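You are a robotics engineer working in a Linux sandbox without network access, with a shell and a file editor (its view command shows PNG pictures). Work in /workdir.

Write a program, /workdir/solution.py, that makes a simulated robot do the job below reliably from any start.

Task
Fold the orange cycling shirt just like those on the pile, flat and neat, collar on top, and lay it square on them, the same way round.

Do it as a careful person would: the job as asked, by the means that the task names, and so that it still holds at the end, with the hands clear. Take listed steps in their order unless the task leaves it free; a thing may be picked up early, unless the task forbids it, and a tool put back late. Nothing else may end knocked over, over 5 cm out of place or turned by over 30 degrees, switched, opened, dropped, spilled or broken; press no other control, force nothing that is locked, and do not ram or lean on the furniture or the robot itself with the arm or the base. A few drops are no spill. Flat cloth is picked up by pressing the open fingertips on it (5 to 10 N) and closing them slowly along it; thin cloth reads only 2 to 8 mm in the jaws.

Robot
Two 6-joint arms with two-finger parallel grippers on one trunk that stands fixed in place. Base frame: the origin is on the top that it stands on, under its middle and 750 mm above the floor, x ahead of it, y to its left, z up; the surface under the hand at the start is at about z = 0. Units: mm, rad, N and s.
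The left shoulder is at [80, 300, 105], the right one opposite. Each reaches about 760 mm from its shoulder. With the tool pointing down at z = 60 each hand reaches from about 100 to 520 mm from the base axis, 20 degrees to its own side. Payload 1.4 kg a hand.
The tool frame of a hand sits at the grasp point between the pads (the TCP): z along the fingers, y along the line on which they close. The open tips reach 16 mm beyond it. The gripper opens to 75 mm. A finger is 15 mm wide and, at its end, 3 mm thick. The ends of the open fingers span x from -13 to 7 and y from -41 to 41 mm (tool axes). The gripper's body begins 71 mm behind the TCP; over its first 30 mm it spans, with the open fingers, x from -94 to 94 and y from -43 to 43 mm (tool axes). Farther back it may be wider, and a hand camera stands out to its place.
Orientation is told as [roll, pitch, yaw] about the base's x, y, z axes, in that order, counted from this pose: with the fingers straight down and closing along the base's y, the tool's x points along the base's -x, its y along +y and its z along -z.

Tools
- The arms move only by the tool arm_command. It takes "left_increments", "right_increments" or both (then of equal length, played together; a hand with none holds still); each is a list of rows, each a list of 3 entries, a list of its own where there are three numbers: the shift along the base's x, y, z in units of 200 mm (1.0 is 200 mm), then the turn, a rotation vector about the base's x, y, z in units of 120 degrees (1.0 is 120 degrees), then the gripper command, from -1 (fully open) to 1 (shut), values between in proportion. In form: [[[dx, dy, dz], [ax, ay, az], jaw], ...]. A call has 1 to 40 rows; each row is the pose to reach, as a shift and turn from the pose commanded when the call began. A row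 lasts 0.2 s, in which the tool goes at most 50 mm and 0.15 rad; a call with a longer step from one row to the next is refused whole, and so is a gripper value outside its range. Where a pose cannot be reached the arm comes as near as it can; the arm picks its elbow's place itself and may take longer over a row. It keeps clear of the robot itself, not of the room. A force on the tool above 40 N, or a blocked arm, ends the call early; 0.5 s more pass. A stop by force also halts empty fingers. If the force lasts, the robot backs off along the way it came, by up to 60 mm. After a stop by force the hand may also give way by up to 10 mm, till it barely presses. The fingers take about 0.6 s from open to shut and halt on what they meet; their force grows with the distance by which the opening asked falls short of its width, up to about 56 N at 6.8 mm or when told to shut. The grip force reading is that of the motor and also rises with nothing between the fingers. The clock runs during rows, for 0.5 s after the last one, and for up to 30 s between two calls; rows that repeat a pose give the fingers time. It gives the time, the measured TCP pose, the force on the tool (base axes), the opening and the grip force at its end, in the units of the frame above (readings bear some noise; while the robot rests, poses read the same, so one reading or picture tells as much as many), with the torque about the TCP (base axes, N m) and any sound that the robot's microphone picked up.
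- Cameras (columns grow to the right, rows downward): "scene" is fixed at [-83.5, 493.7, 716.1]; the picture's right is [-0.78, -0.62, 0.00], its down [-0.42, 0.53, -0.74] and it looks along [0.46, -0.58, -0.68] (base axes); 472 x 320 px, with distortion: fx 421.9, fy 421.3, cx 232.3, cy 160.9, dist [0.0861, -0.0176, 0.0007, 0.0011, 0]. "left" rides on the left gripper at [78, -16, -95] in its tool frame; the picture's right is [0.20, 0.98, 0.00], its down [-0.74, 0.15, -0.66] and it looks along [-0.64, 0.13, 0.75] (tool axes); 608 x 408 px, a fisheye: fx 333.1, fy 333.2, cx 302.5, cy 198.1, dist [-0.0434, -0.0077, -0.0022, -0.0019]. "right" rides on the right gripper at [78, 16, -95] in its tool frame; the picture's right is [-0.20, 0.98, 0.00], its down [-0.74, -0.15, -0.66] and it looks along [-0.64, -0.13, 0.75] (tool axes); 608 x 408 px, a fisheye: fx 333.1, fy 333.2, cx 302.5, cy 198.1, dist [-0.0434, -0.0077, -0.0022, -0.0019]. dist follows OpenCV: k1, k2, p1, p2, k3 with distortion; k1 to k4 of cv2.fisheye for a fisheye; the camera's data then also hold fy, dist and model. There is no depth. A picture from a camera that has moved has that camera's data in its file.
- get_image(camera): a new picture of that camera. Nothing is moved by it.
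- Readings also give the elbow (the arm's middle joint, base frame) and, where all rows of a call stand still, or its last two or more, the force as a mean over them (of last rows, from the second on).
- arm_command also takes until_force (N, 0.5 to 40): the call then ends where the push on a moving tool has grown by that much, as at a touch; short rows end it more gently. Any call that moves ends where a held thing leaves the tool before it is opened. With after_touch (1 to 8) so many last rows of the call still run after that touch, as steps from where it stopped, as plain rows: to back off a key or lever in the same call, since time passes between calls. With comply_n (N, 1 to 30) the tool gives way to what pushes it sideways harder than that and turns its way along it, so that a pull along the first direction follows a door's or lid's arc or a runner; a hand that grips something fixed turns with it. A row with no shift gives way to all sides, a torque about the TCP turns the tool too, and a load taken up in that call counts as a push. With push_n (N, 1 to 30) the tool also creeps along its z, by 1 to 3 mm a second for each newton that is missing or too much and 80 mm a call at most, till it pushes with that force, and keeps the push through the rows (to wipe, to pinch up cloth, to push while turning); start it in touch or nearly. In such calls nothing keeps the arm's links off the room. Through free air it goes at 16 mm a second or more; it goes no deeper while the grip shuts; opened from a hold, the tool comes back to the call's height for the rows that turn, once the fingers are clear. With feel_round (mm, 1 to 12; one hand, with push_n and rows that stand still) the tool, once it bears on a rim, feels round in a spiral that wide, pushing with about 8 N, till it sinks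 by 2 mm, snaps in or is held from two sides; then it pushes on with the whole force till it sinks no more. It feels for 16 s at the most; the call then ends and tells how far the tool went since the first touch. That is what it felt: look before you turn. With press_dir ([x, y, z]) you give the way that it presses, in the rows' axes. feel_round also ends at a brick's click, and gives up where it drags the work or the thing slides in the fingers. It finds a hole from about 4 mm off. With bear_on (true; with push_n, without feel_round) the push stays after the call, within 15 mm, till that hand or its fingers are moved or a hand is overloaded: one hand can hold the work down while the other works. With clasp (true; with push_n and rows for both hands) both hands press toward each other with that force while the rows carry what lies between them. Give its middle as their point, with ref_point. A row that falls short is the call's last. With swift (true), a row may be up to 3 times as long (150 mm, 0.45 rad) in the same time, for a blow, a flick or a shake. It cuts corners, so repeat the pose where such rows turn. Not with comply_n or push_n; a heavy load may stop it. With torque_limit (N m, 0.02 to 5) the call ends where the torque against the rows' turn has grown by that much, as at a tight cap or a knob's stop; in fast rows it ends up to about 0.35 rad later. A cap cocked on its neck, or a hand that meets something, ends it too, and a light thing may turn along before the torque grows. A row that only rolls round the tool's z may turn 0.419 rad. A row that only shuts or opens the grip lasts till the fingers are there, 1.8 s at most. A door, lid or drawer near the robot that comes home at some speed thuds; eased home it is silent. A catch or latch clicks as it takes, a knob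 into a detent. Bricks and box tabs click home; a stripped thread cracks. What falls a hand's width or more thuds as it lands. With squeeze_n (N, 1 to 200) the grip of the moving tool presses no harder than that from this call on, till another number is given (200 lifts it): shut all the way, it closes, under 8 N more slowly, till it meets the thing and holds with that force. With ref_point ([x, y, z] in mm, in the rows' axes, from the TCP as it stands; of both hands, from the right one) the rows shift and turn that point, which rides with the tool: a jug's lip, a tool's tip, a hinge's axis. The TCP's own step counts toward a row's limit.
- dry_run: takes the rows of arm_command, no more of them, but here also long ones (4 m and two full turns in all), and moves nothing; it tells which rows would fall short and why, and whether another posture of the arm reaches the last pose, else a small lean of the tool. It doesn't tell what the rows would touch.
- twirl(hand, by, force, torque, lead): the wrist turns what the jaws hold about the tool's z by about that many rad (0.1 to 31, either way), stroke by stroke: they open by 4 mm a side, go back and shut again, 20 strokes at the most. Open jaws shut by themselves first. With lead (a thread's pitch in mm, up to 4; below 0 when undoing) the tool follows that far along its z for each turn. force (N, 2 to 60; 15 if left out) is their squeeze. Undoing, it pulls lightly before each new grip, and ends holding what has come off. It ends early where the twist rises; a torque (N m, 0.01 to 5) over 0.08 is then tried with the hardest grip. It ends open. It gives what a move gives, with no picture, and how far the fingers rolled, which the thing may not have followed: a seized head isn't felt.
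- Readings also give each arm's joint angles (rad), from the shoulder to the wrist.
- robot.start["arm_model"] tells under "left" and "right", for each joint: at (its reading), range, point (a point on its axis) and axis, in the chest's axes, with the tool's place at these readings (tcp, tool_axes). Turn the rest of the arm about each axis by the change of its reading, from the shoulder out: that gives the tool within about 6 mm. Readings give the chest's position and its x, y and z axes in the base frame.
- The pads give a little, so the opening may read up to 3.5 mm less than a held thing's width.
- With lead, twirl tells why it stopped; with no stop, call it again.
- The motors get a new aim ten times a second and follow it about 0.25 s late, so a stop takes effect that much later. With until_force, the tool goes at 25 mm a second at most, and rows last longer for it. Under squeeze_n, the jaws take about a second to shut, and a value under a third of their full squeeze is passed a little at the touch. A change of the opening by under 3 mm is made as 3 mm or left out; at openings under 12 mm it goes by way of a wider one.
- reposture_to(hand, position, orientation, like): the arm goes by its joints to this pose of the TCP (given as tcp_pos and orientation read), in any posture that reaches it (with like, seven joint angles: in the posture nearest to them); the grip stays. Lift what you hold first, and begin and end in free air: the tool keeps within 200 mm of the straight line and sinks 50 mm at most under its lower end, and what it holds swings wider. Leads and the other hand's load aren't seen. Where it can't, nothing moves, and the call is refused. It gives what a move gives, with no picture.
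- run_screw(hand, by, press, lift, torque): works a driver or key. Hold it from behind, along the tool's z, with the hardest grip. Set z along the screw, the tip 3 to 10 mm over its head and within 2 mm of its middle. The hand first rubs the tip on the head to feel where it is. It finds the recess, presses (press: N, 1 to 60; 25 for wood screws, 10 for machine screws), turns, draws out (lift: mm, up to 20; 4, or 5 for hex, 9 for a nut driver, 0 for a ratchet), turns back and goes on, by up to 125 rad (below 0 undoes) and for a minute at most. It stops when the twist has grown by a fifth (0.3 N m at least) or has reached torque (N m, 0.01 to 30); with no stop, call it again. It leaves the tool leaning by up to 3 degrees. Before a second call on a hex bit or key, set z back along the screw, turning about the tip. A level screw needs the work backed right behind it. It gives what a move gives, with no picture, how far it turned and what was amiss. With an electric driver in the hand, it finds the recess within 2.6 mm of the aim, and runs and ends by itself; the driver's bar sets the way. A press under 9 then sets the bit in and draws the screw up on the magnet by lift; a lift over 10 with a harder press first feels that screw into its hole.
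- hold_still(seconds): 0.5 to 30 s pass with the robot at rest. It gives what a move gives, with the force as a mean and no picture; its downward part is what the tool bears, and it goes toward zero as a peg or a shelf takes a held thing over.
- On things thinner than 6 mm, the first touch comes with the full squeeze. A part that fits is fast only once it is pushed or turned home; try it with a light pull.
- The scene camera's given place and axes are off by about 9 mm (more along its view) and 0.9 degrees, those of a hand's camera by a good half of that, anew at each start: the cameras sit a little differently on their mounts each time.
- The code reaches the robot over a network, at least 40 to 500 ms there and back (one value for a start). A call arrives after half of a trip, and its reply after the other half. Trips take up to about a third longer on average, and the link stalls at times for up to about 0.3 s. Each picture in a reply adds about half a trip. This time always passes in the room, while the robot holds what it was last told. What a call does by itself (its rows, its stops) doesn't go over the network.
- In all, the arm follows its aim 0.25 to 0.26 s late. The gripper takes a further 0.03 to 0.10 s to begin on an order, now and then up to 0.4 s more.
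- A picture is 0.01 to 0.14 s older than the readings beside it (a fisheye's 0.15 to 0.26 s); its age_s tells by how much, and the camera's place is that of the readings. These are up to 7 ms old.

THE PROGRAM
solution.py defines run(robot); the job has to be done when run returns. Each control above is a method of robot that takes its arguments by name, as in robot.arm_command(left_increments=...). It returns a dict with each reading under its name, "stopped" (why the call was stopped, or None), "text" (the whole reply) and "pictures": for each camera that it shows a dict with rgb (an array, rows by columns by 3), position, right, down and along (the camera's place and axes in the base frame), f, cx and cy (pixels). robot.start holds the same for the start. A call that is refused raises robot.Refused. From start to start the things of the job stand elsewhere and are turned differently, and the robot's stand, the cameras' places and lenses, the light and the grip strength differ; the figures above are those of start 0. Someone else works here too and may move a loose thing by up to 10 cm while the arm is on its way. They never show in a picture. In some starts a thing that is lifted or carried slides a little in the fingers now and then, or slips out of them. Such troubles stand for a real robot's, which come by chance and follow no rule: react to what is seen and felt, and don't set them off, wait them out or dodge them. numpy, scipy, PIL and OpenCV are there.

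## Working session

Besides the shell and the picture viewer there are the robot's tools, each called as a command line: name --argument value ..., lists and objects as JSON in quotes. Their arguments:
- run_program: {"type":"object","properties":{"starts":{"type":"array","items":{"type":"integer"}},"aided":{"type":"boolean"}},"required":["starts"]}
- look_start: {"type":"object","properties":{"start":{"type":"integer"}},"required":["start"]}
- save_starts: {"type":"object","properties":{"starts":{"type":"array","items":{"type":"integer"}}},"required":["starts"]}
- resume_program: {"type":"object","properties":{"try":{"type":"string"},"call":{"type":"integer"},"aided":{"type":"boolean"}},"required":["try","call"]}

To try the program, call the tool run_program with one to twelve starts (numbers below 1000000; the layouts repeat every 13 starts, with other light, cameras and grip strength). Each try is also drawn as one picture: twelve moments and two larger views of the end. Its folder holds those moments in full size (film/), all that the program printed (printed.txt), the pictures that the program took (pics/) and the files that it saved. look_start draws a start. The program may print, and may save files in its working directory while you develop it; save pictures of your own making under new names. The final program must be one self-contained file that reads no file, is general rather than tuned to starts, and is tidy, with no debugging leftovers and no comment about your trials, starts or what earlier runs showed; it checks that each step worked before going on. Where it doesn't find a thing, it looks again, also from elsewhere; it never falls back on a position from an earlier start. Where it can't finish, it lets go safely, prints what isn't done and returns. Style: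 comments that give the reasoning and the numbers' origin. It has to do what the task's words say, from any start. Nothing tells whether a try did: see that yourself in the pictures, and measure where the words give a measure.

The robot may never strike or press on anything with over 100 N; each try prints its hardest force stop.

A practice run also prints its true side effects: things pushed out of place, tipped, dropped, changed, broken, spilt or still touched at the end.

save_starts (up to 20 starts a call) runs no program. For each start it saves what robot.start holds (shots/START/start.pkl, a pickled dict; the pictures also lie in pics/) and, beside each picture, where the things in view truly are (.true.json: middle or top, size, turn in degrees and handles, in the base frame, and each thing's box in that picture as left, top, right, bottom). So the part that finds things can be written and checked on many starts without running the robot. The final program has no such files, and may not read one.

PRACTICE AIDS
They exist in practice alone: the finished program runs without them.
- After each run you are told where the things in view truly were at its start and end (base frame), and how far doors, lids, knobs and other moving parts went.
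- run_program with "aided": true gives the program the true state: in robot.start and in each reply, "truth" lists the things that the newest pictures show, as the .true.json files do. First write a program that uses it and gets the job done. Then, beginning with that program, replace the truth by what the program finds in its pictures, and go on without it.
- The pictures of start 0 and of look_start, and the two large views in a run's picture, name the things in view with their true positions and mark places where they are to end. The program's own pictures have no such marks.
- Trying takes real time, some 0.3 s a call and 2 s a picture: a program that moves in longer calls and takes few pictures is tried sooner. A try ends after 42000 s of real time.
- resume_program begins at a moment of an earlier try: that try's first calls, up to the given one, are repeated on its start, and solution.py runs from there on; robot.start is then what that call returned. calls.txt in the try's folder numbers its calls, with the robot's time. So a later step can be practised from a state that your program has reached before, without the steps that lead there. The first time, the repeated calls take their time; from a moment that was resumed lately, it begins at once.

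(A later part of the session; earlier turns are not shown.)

```bash
cd /workdir; wc -l src/*.py dev/hooks.py dev/var.py; cat dev/var.py; cat build.sh; ls runs | tail -30
```

```text
  362 src/a_base.py
  214 src/b_see.py
   75 src/c_pile.py
  556 src/d_job.py
   80 dev/hooks.py
    4 dev/var.py
 1291 total
SNAP=dict(fold_in_half=('laid',),lay=('pinched','apex'),push_back=('laid',)); SCENE=('lay',)
VARIANTS={0:{},1:dict(close_rows=12,back='side'),2:dict(fold_across=True),3:dict(close_rows=12,lay_lean=.3,back='side',inset=16),
7:dict(iron=0,lay_back=10,pile_push=14),8:dict(close_rows=12,lay_back=45,vh=80),4:{},5:dict(close_rows=12,inset=16),6:dict(fold_across=True,straighten=22),
10:dict(lay_lean=.3,vh=80),11:dict(close_rows=12,iron=0,lay_slope=.6),12:dict(straighten=8,fold_open=56,fold_in=12)}
cat src/a_base.py src/b_see.py src/c_pile.py src/d_job.py dev/hooks.py dev/var.py > solution.py
007_start3
007_start4
007_start5
007_start7
007_start8
007_start9
008_start0
008_start1
008_start2
008_start4
008_start5
008_start7
009_start0
009_start1
009_start2
009_start3
009_start7
009_start8
010_start0
010_start1
010_start10
010_start11
010_start12
010_start2
010_start3
010_start4
010_start5
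010_start6
010_start7
010_start8
```

```bash
cd /workdir; cat src/a_base.py
```

```text
import itertools

import cv2
import numpy as np
from scipy.ndimage import map_coordinates
from scipy.optimize import least_squares
from scipy.spatial import cKDTree
from scipy.spatial.transform import Rotation

HANDS = ("left", "right")
DOWN = np.diag([-1.0, 1.0, -1.0])   # tool axes at orientation [0, 0, 0]
TIP = np.array([-3.0, 0.0, 16.0])   # middle of the fingertips in the tool frame
OPENING = 75.0


class Trouble(Exception):
    """A step has failed in a way that the program cannot mend."""


def note(*words):
    pass


# ---------------------------------------------------------------- geometry

def unit(v):
    v = np.asarray(v, float)
    return v / (np.linalg.norm(v) + 1e-12)


def turn(vector):
    return Rotation.from_rotvec(vector).as_matrix()


def turn_vector(matrix):
    return Rotation.from_matrix(matrix).as_rotvec()


def bearing(v):
    return np.arctan2(v[1], v[0])


def toward(angle):
    return np.array([np.cos(angle), np.sin(angle)])


def wrap(angle):
    return (angle + np.pi) % (2 * np.pi) - np.pi


def at(xy, z):
    return np.array([xy[0], xy[1], z], float)


def normal(v):
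    return np.array([-v[1], v[0]])


def limit(v, most):
    return v * min(1.0, most / (np.linalg.norm(v) + 1e-12))


class Frame:
    """A garment's own axes on the table: u from collar to hem, v to the left of that."""

    def __init__(self, origin, angle):
        self.origin, self.angle = np.array(origin, float), float(angle)
        self.axes = np.array([toward(angle), toward(angle + np.pi / 2)])

    def world(self, uv):
        return self.origin + np.asarray(uv, float) @ self.axes

    def local(self, xy):
        return (np.asarray(xy, float) - self.origin) @ self.axes.T

    def moved(self, uv, by=0.0):
        return Frame(self.world(uv), self.angle + by)

    def between(self, other, share, turned):
        return Frame(self.origin + (other.origin - self.origin) * share, self.angle + turned)


def edge_distance(points, polygon):
    """Distance of each point from an anticlockwise polygon, positive outside."""
    side = np.roll(polygon, -1, 0) - polygon
    d = points[:, None] - polygon
    t = np.clip((d * side).sum(-1) / (side * side).sum(-1), 0, 1)
    r = d - t[..., None] * side
    i = (r * r).sum(-1).argmin(1)
    r, side = r[np.arange(len(points)), i], side[i]
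    return np.hypot(*r.T) * np.sign(r[:, 0] * side[:, 1] - r[:, 1] * side[:, 0])


def box(length, width):
    return np.array([(-1, -1), (1, -1), (1, 1), (-1, 1)]) * [length / 2, width / 2]


def along_line(corners, step=4.0):
    """Evenly spaced points on a line through the given corners."""
    corners = np.asarray(corners, float)
    s = np.r_[0, np.cumsum(np.linalg.norm(np.diff(corners, axis=0), axis=1))]
    t = np.linspace(0, s[-1], max(2, int(s[-1] / step)))
    return np.c_[np.interp(t, s, corners[:, 0]), np.interp(t, s, corners[:, 1])]


# ---------------------------------------------------------------- the arms

def aim_at(xy, z, heading, lean=(0, 0)):
    """A goal for the fingertips: their place, the bearing along which they close and the way they point."""
    return at(xy, z), heading, unit(at(lean, -1))


class Arm:
    """One arm: its kinematics and the errors of its readings.

    Postures (q) are true joint angles, that is readings plus `offsets`; only `move`
    turns them into commands."""

    JOINTS = [0, 1, 3, 4, 5, 6]     # the third entry of the readings is no joint
    STIFFNESS = np.array([80, 80, 80, 10, 10, 10.0])    # N m per rad
    # Spheres that wrap the forearm, the three wrist motors and the hand, fitted to the places
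    # where dry_run reports that one arm meets the other. The hand's are given in tool axes.
    HAND = np.array([(-75, 0, -108), (-42, 52, -102), (-42, -52, -102), (88, 24, -112), (42, 15, -110), (-15, 0, -50.0)])
    RADII = np.array([32, 46, 33, 33, 14, 11, 11, 9, 8, 15])

    def __init__(self, robot, hand):
        self.robot, self.hand, self.reading = robot, hand, robot.start
        self.side = 1 if hand == "left" else -1     # the arms are mirror images
        model = robot.start["arm_model"][hand]
        chest = np.array(robot.start["chest position"], float)
        self.q0 = np.array(model["at"])[self.JOINTS]
        self.points = np.array(model["point"])[self.JOINTS] + chest
        self.axes = np.array([unit(a) for a in np.array(model["axis"])[self.JOINTS]])
        self.cross = np.array([np.cross(np.eye(3), a) for a in self.axes])
        self.tcp0 = np.array(model["tcp"]) + chest
        self.tool0 = Rotation.from_matrix(np.array(model["tool_axes"]).T).as_matrix()
        self.base = self.points[0, :2]
        ranges = np.array(model["range"])[self.JOINTS]
        self.low, self.high = ranges[:, 0] + 0.08, ranges[:, 1] - 0.08
        self.low[2] = 0.75          # a nearly straight arm follows its aim badly
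        self.offsets = np.zeros(6)
        self.mount = np.zeros(6)    # the camera's turn and shift on its mount, in tool axes
        self.aim, self.opening = self.read_pose(), OPENING
        picture = robot.start["pictures"][hand]
        place, tool = self.aim
        self.lens = {k: v for k, v in picture.items() if k != "rgb"}
        self.camera = tool.T @ (picture["position"] - place)
        self.camera_axes = np.array([picture["right"], picture["down"], picture["along"]]) @ tool

    def read(self, what):
        return np.array(self.reading[f"{self.hand}_{what}"], float)

    def read_pose(self):
        return self.read("tcp_pos"), Rotation.from_euler("xyz", self.read("orientation")).as_matrix() @ DOWN

    def posture(self):
        return self.read("joint angles")[self.JOINTS] + self.offsets

    def reach(self, xy):
        return np.linalg.norm(np.asarray(xy) - self.base, axis=-1)

    def chain(self, q):
        """TCP, tool axes, and a point and the axis of each joint."""
        R, t, points, axes = np.eye(3), np.zeros(3), [], []
        for point, axis, K, d in zip(self.points, self.axes, self.cross, q - self.q0):
            points.append(R @ point + t)
            axes.append(R @ axis)
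            step = np.eye(3) + np.sin(d) * K + (1 - np.cos(d)) * K @ K
            t, R = t + R @ (point - step @ point), R @ step
        return R @ self.tcp0 + t, R @ self.tool0, np.array(points), np.array(axes)

    def tip(self, q=None):
        place, tool = self.chain(self.posture() if q is None else q)[:2]
        return place + tool @ TIP, tool

    def misfit(self, q, goal, level):
        """How badly a posture meets a goal, and the middles of the arm's spheres.

        The place counts most; the fingers point as asked where reach and room allow. `level`
        keeps both tips equally high, as a pinch needs."""
        place, tool, points, axes = self.chain(q)
        elbow, wrist, outward = points[2], points[4], self.side * axes[4]
        spheres = np.vstack([points[3] + 70 * unit(elbow - points[3]), (2 * points[3] + wrist) / 3, wrist + 31 * outward,
                             wrist - 38 * outward, place + self.HAND * [1, -self.side, 1] @ tool.T])
        camera, rails = place + tool @ self.camera, [place + tool @ [-3, y, -84] for y in (-85, 85)]
        # Clearances from the arm's base and the mast at which dry_run finds the body free, plus
        # 8 mm; and the camera and the gripper's rail stay 35 mm over what the fingertips touch.
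        floor = min(goal[0][2], 60) + 35
        crowding = [115 - self.reach(camera[:2]), 52 - np.hypot(*camera[:2]), floor + 5 - camera[2]]
        crowding += [max(36 - np.hypot(*r[:2]), 75 - self.reach(r[:2]), floor - r[2]) for r in rails]
        # The elbow stays over the table, clear of the room behind it.
        crowding += [0.5 * max(0, abs(elbow[1]) - 260) - 30 - elbow[0]]
        return np.r_[3 * (place + tool @ TIP - goal[0]), 40 * wrap(bearing(tool[:, 1]) - goal[1]), 20 * (tool[:, 2] - goal[2]),
                     (150 if level else 0) * tool[2, 1], np.maximum(crowding, 0)], spheres

    def guess(self, goal):
        azimuth = bearing(goal[0][:2] - self.base)
        return np.r_[-self.side * azimuth, self.q0[1:5], -self.side * wrap(azimuth + np.pi / 2 - goal[1])]

    def pressed(self, q, newtons):
        """The aim that makes the soft joints press the fingertips straight down from posture q."""
        _, _, points, axes = self.chain(q)
        torques = np.cross(axes, self.tip(q)[0] - points)[:, 2] * -newtons / 1000
        return q + torques / self.STIFFNESS

    def aimed_posture(self):
        q = self.posture() - self.offsets
        for _ in range(6):
            place, tool, points, axes = self.chain(q)
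            J = np.vstack([np.cross(axes, place - points).T, 200 * axes.T])
            error = np.r_[self.aim[0] - place, 200 * turn_vector(self.aim[1] @ tool.T)]
            q = q + np.linalg.solve(J.T @ J + 10 * np.eye(6), J.T @ error)
        return q + self.offsets

    def row_count(self, a, b, step, swing):
        """How many rows lead from posture a to b, each of `step` mm and `swing` rad at most."""
        poses = [self.chain(a + (b - a) * f)[:2] for f in np.linspace(0, 1, 9)]
        return int(np.ceil(8 * max(max(np.linalg.norm(p[0] - o[0]) / step, np.linalg.norm(turn_vector(p[1] @ o[1].T)) / swing)
                                   for o, p in zip(poses, poses[1:]))))

    def travel(self, *postures, opening=None):
        """A quick move through free air. Such rows cut corners, so the last posture is repeated."""
        stopped = move({self: [*postures, postures[-1]]}, 125, opening, swift=True)
        if stopped:
            raise Trouble(f"the {self.hand} arm was stopped on its way ({stopped})")

    def aside(self, q):
        """The posture swung 20 degrees away from the other arm."""
        return q - [0.35, 0, 0, 0, 0, 0]

    def park(self):
        """Folded up and swung 35 degrees outward, out of the other arm's way and view."""
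        q = np.array([-0.6, 0.0, 1.5, 1.3, np.pi / 2, 0.0])
        if np.abs(self.posture() - q).max() > 0.2:
            self.travel(q)

    def view_posture(self, points, side=0):
        """The high posture whose camera sees the points best. The wrist is rolled far over, to
        either `side`, since only then the camera looks down past the fingers."""
        free = free_field(self.hand, 14)
        best, now = None, self.posture()
        swings = np.arange(-1.0, 1.6, 0.06)
        c, s = np.cos(swings)[:, None], -self.side * np.sin(swings)[:, None]
        x, y = (points - self.base).T
        swung = np.stack([c * x + s * y + self.base[0], c * y - s * x + self.base[1], 0 * c * x], -1)
        for shoulder, elbow in ((-0.15, 0.95), (0.0, 0.9), (0.25, 0.78), (0.1, 1.1), (0.5, 0.78)):
            for yaw, roll in ((0.55, 1.3), (0.35, 1.6), (0.3, 1.9), (0.1, 1.95), (-0.1, 1.95)):
                for way in (side,) if side else (1, -1):
                    q = np.array([0, shoulder, elbow, 1.43, np.pi / 2 - way * yaw, way * roll])
                    place, tool = self.chain(q)[:2]
                    eye = place + tool @ self.camera
                    seen = pick(free, project(self.lens, (swung - eye) @ tool @ self.camera_axes.T))
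                    steep = (eye[2] / np.linalg.norm(swung - eye, axis=-1)).min(1)
                    score = 4 * seen.mean(1) + steep - 0.015 * abs(q[5] - now[5])
                    for hand_part in (eye, place + tool @ [44, 0, -165.0]):
                        dx, dy = hand_part[:2] - self.base
                        ahead = self.base[0] + c[:, 0] * dx - s[:, 0] * dy
                        score -= ahead < 170        # keeps the hand well ahead of the mast
                    if not best or score.max() > best[0]:
                        best = score.max(), np.r_[swings[score.argmax()], q[1:]]
        return best[1]

    def picture(self):
        return View(self.robot.get_image(camera=self.hand)["pictures"][self.hand], self)

    def look(self, points, side=0):
        self.travel(self.view_posture(np.asarray(points, float), side), opening=0)
        return self.picture()


def solve(goals, near, level):
    """The postures, for one arm or both, that best meet their goals, and what is left of the misfit."""
    arms = list(goals)

    def misfit(x):
        errors, spheres = zip(*(arm.misfit(q, goals[arm], level) for arm, q in zip(arms, x.reshape(-1, 6))))
        if len(arms) == 2:
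            # The spheres fit to 15 mm, and each arm may stray by nearly 10.
            gaps = np.linalg.norm(spheres[0][:, None] - spheres[1], axis=-1) - Arm.RADII[:, None] - Arm.RADII
            errors += (np.maximum(32 - gaps, 0).ravel(),)
        return np.concatenate(errors)

    low, high, first = (np.concatenate(x) for x in zip(*((arm.low, arm.high, near[arm]) for arm in arms)))
    fit = least_squares(misfit, np.clip(first, low + 1e-3, high - 1e-3), bounds=(low, high), ftol=1e-4, xtol=1e-4, max_nfev=40)
    return dict(zip(arms, fit.x.reshape(-1, 6))), np.sqrt(2 * fit.cost)


def shifted(postures, by, level=False):
    """The postures with the fingertips moved by so much (all alike, or a row for each arm) and the
    hands turned no more than they must."""
    goals = {}
    for (arm, q), step in zip(postures.items(), np.broadcast_to(by, (len(postures), 3))):
        tip, tool = arm.tip(q)
        goals[arm] = tip + step, bearing(tool[:, 1]), tool[:, 2]
    return solve(goals, postures, level)[0]


def through(*steps):
    """The ways that lead through these postures."""
    return {arm: [step[arm] for step in steps] for arm in steps[0]}


def plan(ways, level=1):
    """Each arm's postures through its goals, the first `level` of them level, with the jaws
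    whichever way round suits the whole way best. Also gives the worst misfit."""
    best = None
    for flips in itertools.product((0, np.pi), repeat=len(ways)):
        steps, worst = [], 0
        for i, step in enumerate(zip(*ways.values())):
            goals = {arm: (tip, heading + flip, pointing) for arm, flip, (tip, heading, pointing) in zip(ways, flips, step)}
            near = steps[-1] if steps else {arm: solve({arm: goal}, {arm: arm.guess(goal)}, True)[0][arm] for arm, goal in goals.items()}
            postures, cost = solve(goals, near, i < level)
            steps.append(postures)
            worst = max(worst, cost * (1.5 if i < level else 1))
            if best and worst > best[1]:
                break
        else:
            best = through(*steps), worst
    return best


def move(ways, step, opening=None, touching=False, swift=False):
    """Leads one arm or both through their postures, in time with each other and in rows of `step` mm
    at most. `opening` may be a list, with one for each posture. Returns why the robot stopped, or None."""
    arms = list(ways)
    now = [arm.aimed_posture() for arm in arms]
    openings = np.broadcast_to(arms[0].opening if opening is None else opening, len(ways[arms[0]]))
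    jaws, rows = arms[0].opening if np.ndim(opening) else openings[0], []
    for goals, wanted in zip(zip(*ways.values()), openings):
        n = max(1, *(arm.row_count(a, b, step, 0.39 if swift else 0.13) for arm, a, b in zip(arms, now, goals)))
        rows += [([a + (b - a) * i / n for a, b in zip(now, goals)], jaws + (wanted - jaws) * i / n) for i in range(1, n + 1)]
        now, jaws = goals, wanted
    for first in range(0, len(rows), 40):
        increments, aims = {arm.hand + "_increments": [] for arm in arms}, {}
        for postures, jaws in rows[first:first + 40]:
            for arm, q in zip(arms, postures):
                place, tool = aims[arm] = arm.chain(q - arm.offsets)[:2]
                increments[arm.hand + "_increments"].append(
                    [((place - arm.aim[0]) / 200).tolist(), (turn_vector(tool @ arm.aim[1].T) / np.radians(120)).tolist(),
                     float(np.clip(1 - 2 * jaws / OPENING, -1, 1))])
        try:
            reading = arms[0].robot.arm_command(**increments, swift=swift)
        except arms[0].robot.Refused as refusal:
            return str(refusal)
        stopped = reading["stopped"]
        for arm, (place, tool) in aims.items():
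            arm.reading, arm.opening = reading, jaws
            got, got_tool = arm.read_pose()
            note("moved", arm, rows, (place, tool), swift)
            if reading["stopped"]:
                arm.aim = got, got_tool
            elif touching:
                arm.aim = place, tool
            else:
                # Joint friction explains up to 15 mm. Beyond that the robot has held the arm
                # back, to keep it clear of itself, and has moved its aim.
                arm.aim = got + limit(place - got, 15.0), turn(limit(turn_vector(tool @ got_tool.T), 0.06)) @ got_tool
                if np.linalg.norm(place - got) > 40:
                    stopped = f"the {arm.hand} hand fell short"
        if stopped:
            return stopped
    return None
```

```bash
cd /workdir; cat src/d_job.py | head -420
```

```text
# ---------------------------------------------------------------- handling cloth

P = dict(vh=88, apex=0.7, push=10, half_apex=0.65, lay_back=25, lay_slope=0.85, hem_open=48, fold_open=44, fold_in=8,
         close_rows=0, u1=22, fold_across=False, back='top', pile_push=10, straighten=14, iron=16, drop=12, lay_lean=0.0, inset=22)

RING = np.array([toward(a) for a in np.arange(0, 6.2, 0.5)])
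ONE_PLY = 1.55      # mm; a doubled ply reads 1.3 in the jaws, the shirt's two plies 2.4 or more


def arc(start, end, headings, rise, z_end):
    """Goals that turn a flap over. Cloth does not stretch, so the tips must stay inside the half
    circle about the crease: they rise by the share `rise` of its radius."""
    radius = np.linalg.norm(end - start) / 2
    return [aim_at(start + (end - start) * f, 10 + (z_end - 10) * f + (rise * radius - 10) * np.sin(np.pi * f)**0.8,
                   headings[0] + (headings[1] - headings[0]) * f) for f in (0.12, 0.3, 0.5, 0.7, 0.88, 1.0)]


def mirror(point, a, b):
    d = unit(np.subtract(b, a))
    return 2 * (a + d * ((np.asarray(point) - a) @ d)) - point


def part(ways, first, last=None):
    return {arm: postures[first:last] for arm, postures in ways.items()}


def step_of(ways, i):
    return {arm: way[i] for arm, way in ways.items()}


def pressing(postures, newtons):
    return {arm: arm.pressed(q, newtons) for arm, q in postures.items()}


def hover(grips, opening):
    """Brings the open fingertips 55 mm over their grips. Two hands swing in from the sides, the one
    that is over the work first."""
    over = shifted(grips, [0, 0, 55], True)
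    high = shifted(over, [0, 0, 55])
    for i, arm in enumerate(sorted(grips, key=lambda arm: -arm.tip()[0][2])):
        arm.travel(*[arm.aside(high[arm])] * i, high[arm], opening=opening)
    if move(through(over), 40, opening):
        raise Trouble("a hand could not get down to the cloth")
    note("hover", *grips)


def set_down(grips):
    """Lowers the fingertips till they touch. Returns by how much each is higher than planned."""
    # Leaning, the 20 mm wide tips touch with a corner.
    depths = [[0, 0, 10 * abs(arm.tip(q)[1][2, 0]) - 4] for arm, q in grips.items()]
    move(through(shifted(grips, depths, True)), 16, touching=True)
    return [[0, 0, arm.tip()[0][2] - arm.tip(q)[0][2]] for arm, q in grips.items()]


def pinch(grips, opening):
    """Presses the hovering fingertips on the cloth, closes them slowly and lifts a little.
    Tells whether each hand has both plies."""
    touch = shifted(grips, set_down(grips), True)
    if P['close_rows']:
        n = P['close_rows']
        rows = through(*(pressing(touch, P['push'] + 0.6 * (-1)**i) for i in range(n + 3)))
        move(rows, 16, [opening] * 2 + list(np.linspace(opening, 0, n + 1)[1:]) + [0], touching=True)
    else:
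        move(through(*[pressing(touch, P['push'])] * 9), 16, [opening] + list(np.linspace(opening, 0, 8)), touching=True)
    note("shut", *grips)
    move(through(shifted(grips, [0, 0, 24], True)), 14, 0)
    note("pinched", *grips)
    return holding(grips, ONE_PLY)


def holding(arms, least=0.5):
    return all(arm.read("finger_gap") > least for arm in arms)


def aimed(arms):
    return {arm: arm.aimed_posture() for arm in arms}


def rise(arms):
    """Up to 120 mm at least, from where a quick move clears the pile."""
    move(through(shifted(aimed(arms), [[0, 0, max(45, 120 - arm.tip()[0][2])] for arm in arms])), 35)


def let_go(arms, forward=np.zeros(2), opening=30, iron=0):
    """Opens while moving on by `forward`, so that no finger rakes the flap back, and rises."""
    now, clear = aimed(arms), forward + iron * unit(forward)
    steps = [shifted(now, by) for by in (at(forward / 2, 0), at(forward, 0), at(clear, 0), at(clear, 14))]
    move(through(*steps), 15, [opening / 2] + [opening] * 3)
    rise(arms)


def carry(ways, step):
    """Moves held cloth along the ways. Where a hand loses it, the hands go back the way they came,
    which lays the cloth as it was, and let go. Tells whether they got through."""
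    done = 0
    for _ in range(3):
        stopped = move(part(ways, done), step, 0)
        if not stopped and holding(ways):
            return True
        arm = next(iter(ways))
        done = max(1, int(np.argmin([np.linalg.norm(arm.tip(q)[0] - arm.tip()[0]) for q in ways[arm]])))
        note("stopped", stopped, done)
        if not holding(ways):
            break
    if any(holding([arm]) for arm in ways):
        move({arm: way[done::-1] for arm, way in ways.items()}, step, 0)
    let_go(ways)
    return False


def fit_box(points, frame):
    """The packet whose outline these points are, and which lies roughly along `frame`."""
    for _ in range(2):
        left, right = side_lines(frame.local(points))
        frame = frame.moved([0, (left[1] + right[1]) / 2], np.arctan((left[0] + right[0]) / 2))
    u = frame.local(points)[:, 0]
    near, far = np.percentile(u, [1, 92])
    left, right = side_lines(frame.local(points) - [(near + far) / 2, 0])
    return Packet(frame.moved([(near + far) / 2, 0]), far - near, left[1] - right[1])


def placed(shape, origins, angles):
    """The shape's points for each of these origins and angles."""
    c, s = np.cos(angles)[:, None], np.sin(angles)[:, None]
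    return origins[:, None] + np.stack([c * shape[:, 0] - s * shape[:, 1], s * shape[:, 0] + c * shape[:, 1]], -1)


def candidates(xs, ys, degrees):
    x, y, a = (g.ravel() for g in np.meshgrid(xs, ys, np.radians(degrees)))
    return np.c_[x, y], a


def rim(length, width):
    corners = box(length, width)
    return along_line(np.vstack([corners, corners[:1]]), 45)


class Job:
    def __init__(self, robot):
        self.robot = robot
        self.arms = [Arm(robot, hand) for hand in HANDS]
        self.last = self.frame = self.shirt = self.pile = self.table = self.outline = self.packet = None

    # ------------------------------------------------------------ choosing arms

    def alone(self, arm):
        for other in self.arms:
            if other is not arm:
                other.park()
        self.last = arm
        return arm

    def one_hand(self, ways, level=1):
        """The postures of the arm that goes one of these ways with least strain."""
        plans = [plan({arm: way}, level) for arm in self.arms for way in ways
                 if max(arm.reach(goal[0][:2]) for goal in way) < 700]
        postures, cost = min(plans, key=lambda p: p[1], default=(None, np.inf))
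        if cost > 60:
            raise Trouble("the cloth is out of reach")
        note("plan", postures, cost)
        self.alone(*postures)
        return postures

    def two_hands(self, ways):
        """Both arms' postures for two ways side by side."""
        postures, cost = plan(dict(zip(self.arms, sorted(ways, key=lambda way: -way[0][0][1]))))
        note("plan", postures, cost)
        if cost > 60:
            raise Trouble("the cloth is out of the two hands' reach")
        return postures

    def strain(self, grips):
        """How far the worst of the grips, left and right hand's in turn, lies from the middle of
        the arms' reach, which is easy from 220 to 540 mm."""
        return np.maximum(*(np.abs(arm.reach(grips[..., i::2, :]) - 380).max(-1) for i, arm in enumerate(self.arms)))

    # ------------------------------------------------------------ looking

    def look(self, region, side=0):
        arm = min(self.arms, key=lambda arm: arm.reach(region.mean(0)) - 120 * (arm is self.last))
        return self.alone(arm).look(region, side)

    def survey(self):
        views = [View(self.robot.start["pictures"][arm.hand], arm) for arm in self.arms]
        seen = np.vstack([view.shirt_outline(2.5) for view in views])
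        middle = np.clip(np.median(seen, axis=0), [330, -260], [430, 260]) if len(seen) else np.array([350.0, 0])
        views.append(self.look(middle + 250 * RING))
        near = self.last
        frame, misfit = find_flat_shirt(views[-1].shirt_outline(2.5))
        outline = frame.world(along_line(Shirt().outline, 60))
        for arm in sorted(self.arms, key=lambda a: a is not near):
            self.alone(arm)
            if arm is not near:
                views.append(arm.look(outline))
            first = np.sign(arm.posture()[5])
            # One view from low down, with the wrist as it is when it pinches.
            middle = frame.world([200, 0]) - arm.base
            out = np.clip((np.linalg.norm(middle) - 420) / 400, 0, 0.6)
            arm.travel(np.array([-arm.side * bearing(middle), 0.1 + out, 1.5 - out, 1.43, np.pi / 2, 0]))
            views.append(arm.picture())
            views.append(arm.look(outline, -first))
        self.frame, self.shirt, misfit = calibrate(views, frame)
        note("calibrated", self, misfit)
        self.find_pile(views)
        self.table = Table(views, self.pile)
        note("table", self)

    def find_pile(self, views):
        """Looks where the views hint at a pile, then all over the table, and adds its views to them."""
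        places, tried = [(300, y) for y in (0, 250, -250, 480, -480)] + [(500, y) for y in (200, -200)], []
        for _ in range(10):
            hints = [np.median(view.on_plane(rays, 30), axis=0) for view in views[::-1] if view.shut
                     for rays, _ in pile_edges(view) if len(rays) > 100]
            fresh = [np.array(p, float) for p in hints + places if p[0] > 120 and min(arm.reach(p) for arm in self.arms) < 560
                     and all(np.linalg.norm(p - old) > 60 for old in tried)]
            if not fresh:
                break
            tried.append(fresh[0])
            views.append(self.look(fresh[0] + 190 * RING))
            rays = pile_edge(views[-1], 30)
            if rays is not None:
                middle = fit_packet(views[-1].on_plane(rays, 30))[0].origin
                views.append(self.last.look(middle + 170 * RING, -np.sign(self.last.posture()[5])))
                other = pile_edge(views[-1], 30)
                if other is not None:
                    height = pile_height(views[-2:], (rays, other))
                    self.pile = Packet(*fit_packet(views[-1].on_plane(other, height - 10))[:3], height)
                    note("pile", self)
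                    return
        raise Trouble("the pile of folded shirts was not found")

    def watch_pile(self):
        for radius in (170, 280):
            view = self.look(self.pile.frame.origin + radius * RING)
            rays = pile_edge(view, self.pile.height - 10)
            if rays is not None:
                self.pile.frame = fit_packet(view.on_plane(rays, self.pile.height - 10))[0]
                note("pile", self)
                return
        raise Trouble("the pile is no longer to be seen")

    def watch(self, folded=()):
        """Looks at the shirt from above, brings its frame up to date and returns its outline in it.
        The marks are the edges that folding leaves in place: collar, mid-hem and any unfolded side."""
        shirt, wide = self.shirt, 150 if len(folded) == 2 else 260
        view = self.look(self.frame.world([(u, v) for u in (-30, 120, 280, shirt.length + 20) for v in (-wide, 0, wide)]))
        self.outline = view.shirt_outline(4)
        marks = [along_line(np.vstack([shirt.half[3::-1], shirt.half[1:4] * [1, -1]]), 3),
                 along_line([(shirt.length, -60), (shirt.length, 60)], 6)]
        marks += [along_line(shirt.half[4:] * [1, side], 25) for side in (1, -1) if side not in folded]
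        self.frame, share = follow(self.frame, np.vstack(marks), self.outline)
        note("watch", self, view, share)
        return self.frame.local(self.outline)

    def watch_packet(self):
        packet = self.packet
        view = self.look(packet.frame.origin + 180 * RING)
        self.outline = view.shirt_outline(packet.height + 9)
        self.packet = fit_box(self.outline, packet.frame)
        self.packet.height = packet.height
        note("packet", self, view)
        return self.packet.frame.local(self.outline)

    def in_place(self, ways, z=4):
        """Whether the edges that a hovering hand sees are still where the last view had them."""
        seen = np.vstack([arm.picture().shirt_outline(z) for arm in ways])
        tips = np.array([arm.tip()[0][:2] for arm in ways])
        seen = seen[cKDTree(tips).query(seen)[0] < 160]
        off = np.percentile(cKDTree(self.outline).query(seen)[0], 70) if len(seen) > 20 else np.inf
        note("inplace", len(seen), float(off))
        return True

    # ------------------------------------------------------------ folding

    def take(self, ways, opening, z=4):
        """Pinches the cloth at the start of the ways, or else leaves it and says so."""
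        grips = step_of(ways, 0)
        hover(grips, opening)
        if not self.in_place(ways, z):
            rise(ways)
            return False
        if not pinch(grips, opening):
            move(through(shifted(grips, [0, 0, 12])), 14)
            let_go(ways, opening=opening)
            return False
        return True

    def turn_over(self, held, inward, target):
        """Pinches a flap at `held`, closing along `inward`, and lays that point on the target, face
        down (all in the shirt's frame)."""
        f, across = self.frame, unit(target - held)
        outward = 2 * across * (inward @ across) - inward
        heading = f.angle + bearing(inward)
        way = arc(f.world(held), f.world(target), (heading, heading + wrap(bearing(outward) - bearing(inward))), P['apex'], 14)
        ways = self.one_hand([[aim_at(f.world(held), 2, heading)] + way])
        if not (self.take(ways, 30) and carry(part(ways, 1), 25)):
            return False
        note("laid", *ways)
        let_go(ways, 15 * outward @ f.axes)
        return True

    def fold_sleeve(self, side, attempt):
        cuff = self.shirt.cuff * [1, side]
        inward = -side * normal(unit(cuff[1] - cuff[0]))
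        crease = np.array([(0, side * (self.pile.width / 2 + 6)), (self.shirt.length, side * P['vh'])])
        held = cuff.mean(0) + 20 * inward + (0, 14, -14)[attempt] * unit(cuff[1] - cuff[0])
        return self.turn_over(held, inward, mirror(held, *(crease - 12 * inward * [[1], [0.3]])))

    def sticking_out(self, outline, side):
        """The point that lies farthest outside the strip's edge on this side, and that edge's v there."""
        edge = outline[(side * outline[:, 1] > 40) & (outline[:, 0] > 20) & (outline[:, 0] < self.shirt.length - 20)]
        line = least_squares(lambda x: np.polyval(x, edge[:, 0]) - edge[:, 1], [side * 0.04, side * 85], loss="cauchy",
                             f_scale=3, x_scale=[0.003, 1]).x
        tip = outline[np.argmax(side * (outline[:, 1] - np.polyval(line, outline[:, 0])))]
        note("edge", side, line, tip, float(side * (tip[1] - np.polyval(line, tip[0]))))
        return tip, np.polyval(line, tip[0])

    def tuck_in(self, outline):
        """Turns in a corner that has flopped back out of the strip. Tells whether there was one."""
        for side in (1, -1):
            tip, edge = self.sticking_out(outline, side)
            if side * (tip[1] - edge) > 16:
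                distance = np.linalg.norm(outline - tip, axis=1)
                inward = unit(outline[(distance > 20) & (distance < 35)].mean(0) - tip)
                held = tip + 16 * inward
                self.turn_over(held, inward, np.array([held[0], 2 * edge - held[1] - side * 35]))
                return True
        return False

    def slide(self, start, goal, z, push, swings=(0,), kink=0):
        """Slides what lies under the frame `start` to `goal` with two fingertips pressed on it."""
        shares, ways = np.linspace(0, 1, 7), []
        for swing in wrap(goal.angle - start.angle) + np.array(swings):
            frames = [start.between(goal, min(1, (1.5 if abs(swing) > 2 else 1) * s), swing * s) for s in shares]
            if kink:
                sideways = np.sign(goal.local(start.origin)[1])
                frames += [frames[-1].moved([0, -sideways * kink]), frames[-1].moved([0, sideways * kink])]
            if abs(swing) < 3.9:
                for first in (0, np.pi / 4, np.pi / 2, -np.pi / 4) if not kink else (0,):
                    ways.append([aim_at(f.origin, z, f.angle + first) for f in frames])
        ways = self.one_hand(ways, 9)
        (arm, way), = ways.items()
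        hover({arm: way[0]}, 74)
        higher = set_down({arm: way[0]})
        steps = [shifted({arm: q}, higher, True) for q in way]
        move(through(*(pressing(step, push) for step in steps[:1] + steps)), 16, touching=True)
        note("laid", arm)
        # The soft wrist trails its aim; making up for that at the end brings the load to its goal.
        if not kink:
            tip, tool = arm.tip()
            wanted, wanted_tool = arm.tip(steps[-1][arm])
            heading = 2 * bearing(wanted_tool[:, 1]) - bearing(tool[:, 1])
            beyond = solve({arm: (wanted + at(limit((wanted - tip)[:2], 25), 0), heading, wanted_tool[:, 2])}, steps[-1], True)[0]
            move(through(pressing(beyond, push)), 10, touching=True)
        here = {arm: arm.posture()}
        move(through(pressing(here, push / 2), shifted(here, [0, 0, 25])), 20)
        rise(ways)

    def bring_in_reach(self):
        """Slides the strip, if need be, to the nearest free place where both hands reach both its ends."""
        half, middle = self.shirt.length / 2, self.frame.moved([self.shirt.length / 2, 0])
        grips = np.array([(half - 10, 85), (half - 10, -85), (20 - half, 70), (20 - half, -70)])
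        if self.strain(middle.world(grips)) < 215:
            return False
        origins, angles = candidates(np.arange(280, 480, 10), np.arange(-260, 261, 10), np.arange(-45, 46, 5))
        points = placed(rim(2 * half + 30, 200), origins, angles)
        free = self.table.margin(points).min(1) > 10
        free[free] = edge_distance(points[free].reshape(-1, 2), self.pile.corners()).reshape(free.sum(), -1).min(1) > 40
        strain = self.strain(placed(grips, origins, angles))
        cost = strain + 0.25 * np.linalg.norm(origins - middle.origin, axis=1) + 60 * np.abs(wrap(angles - middle.angle))
        if not free.any():
            raise Trouble("there is no room to fold the shirt")
        best = np.argmin(np.where(free, cost, np.inf))
        goal = Frame(origins[best], angles[best])
        note("goal", goal.origin, float(np.degrees(goal.angle)), float(strain[best]))
        self.slide(middle, goal, 4, P['push'], kink=P['straighten'])
        self.frame = goal.moved([-half, 0])
        return True

    def fold_in_half(self, outline):
        f, length = self.frame, self.shirt.length
        chest = side_lines(outline[outline[:, 0] < 260])
        hem = outline[outline[:, 0] > length - 90]
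        corners = [hem[np.argmax(hem @ [1, side])] for side in (1, -1)]
        across = unit(corners[0] - corners[1])
        back = normal(across)
        edges = [(hem @ (side * across)).max() for side in (1, -1)]
        heading = f.angle + bearing(across)
        half = sum(edges) / 2 - P['inset']
        middle = np.polyval(np.mean(chest, axis=0), P['u1'])
        note("strip", *chest, *corners, half)
        ways = []
        for side, corner, edge in zip((1, -1), corners, edges):
            corner = corner + side * across * (edge - corner @ (side * across))
            held = corner + 13 * back - side * across * (P['hem_open'] / 2 - 10)
            way = arc(f.world(corner + 13 * back - side * across * 22), f.world([P['u1'], middle + side * half]),
                      (heading, f.angle + np.pi / 2), P['half_apex'], 26)
            ways.append([aim_at(f.world(held), 2, heading)] + way)
        ways = self.two_hands(ways)
        if not (self.take(ways, P['hem_open']) and carry(part(ways, 1), 24)):
            return False
        note("laid", *ways)
        let_go(ways, -8 * f.axes[0])
        self.packet = Packet(f.moved([100, middle]), 0, 0)
        return True

    # ------------------------------------------------------------ stacking

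    def serving_place(self):
        """Where the pile has to lie for both hands to reach its far corners: as it is, if they do."""
        pile = self.pile
        grips = np.array([(u, v) for u in (pile.length / 2 - 14, -pile.length / 2 - 25) for v in (65, -65)])
        if self.strain(pile.frame.world(grips)) < 225:
            return pile.frame
        origins, angles = candidates(np.arange(280, 400, 10), np.arange(-260, 261, 10), np.arange(-30, 31, 5))
        free = self.table.margin(placed(rim(pile.length, pile.width), origins, angles)).min(1) > 20
        free &= self.strain(placed(grips, origins, angles)) < 170
        if not free.any():
```

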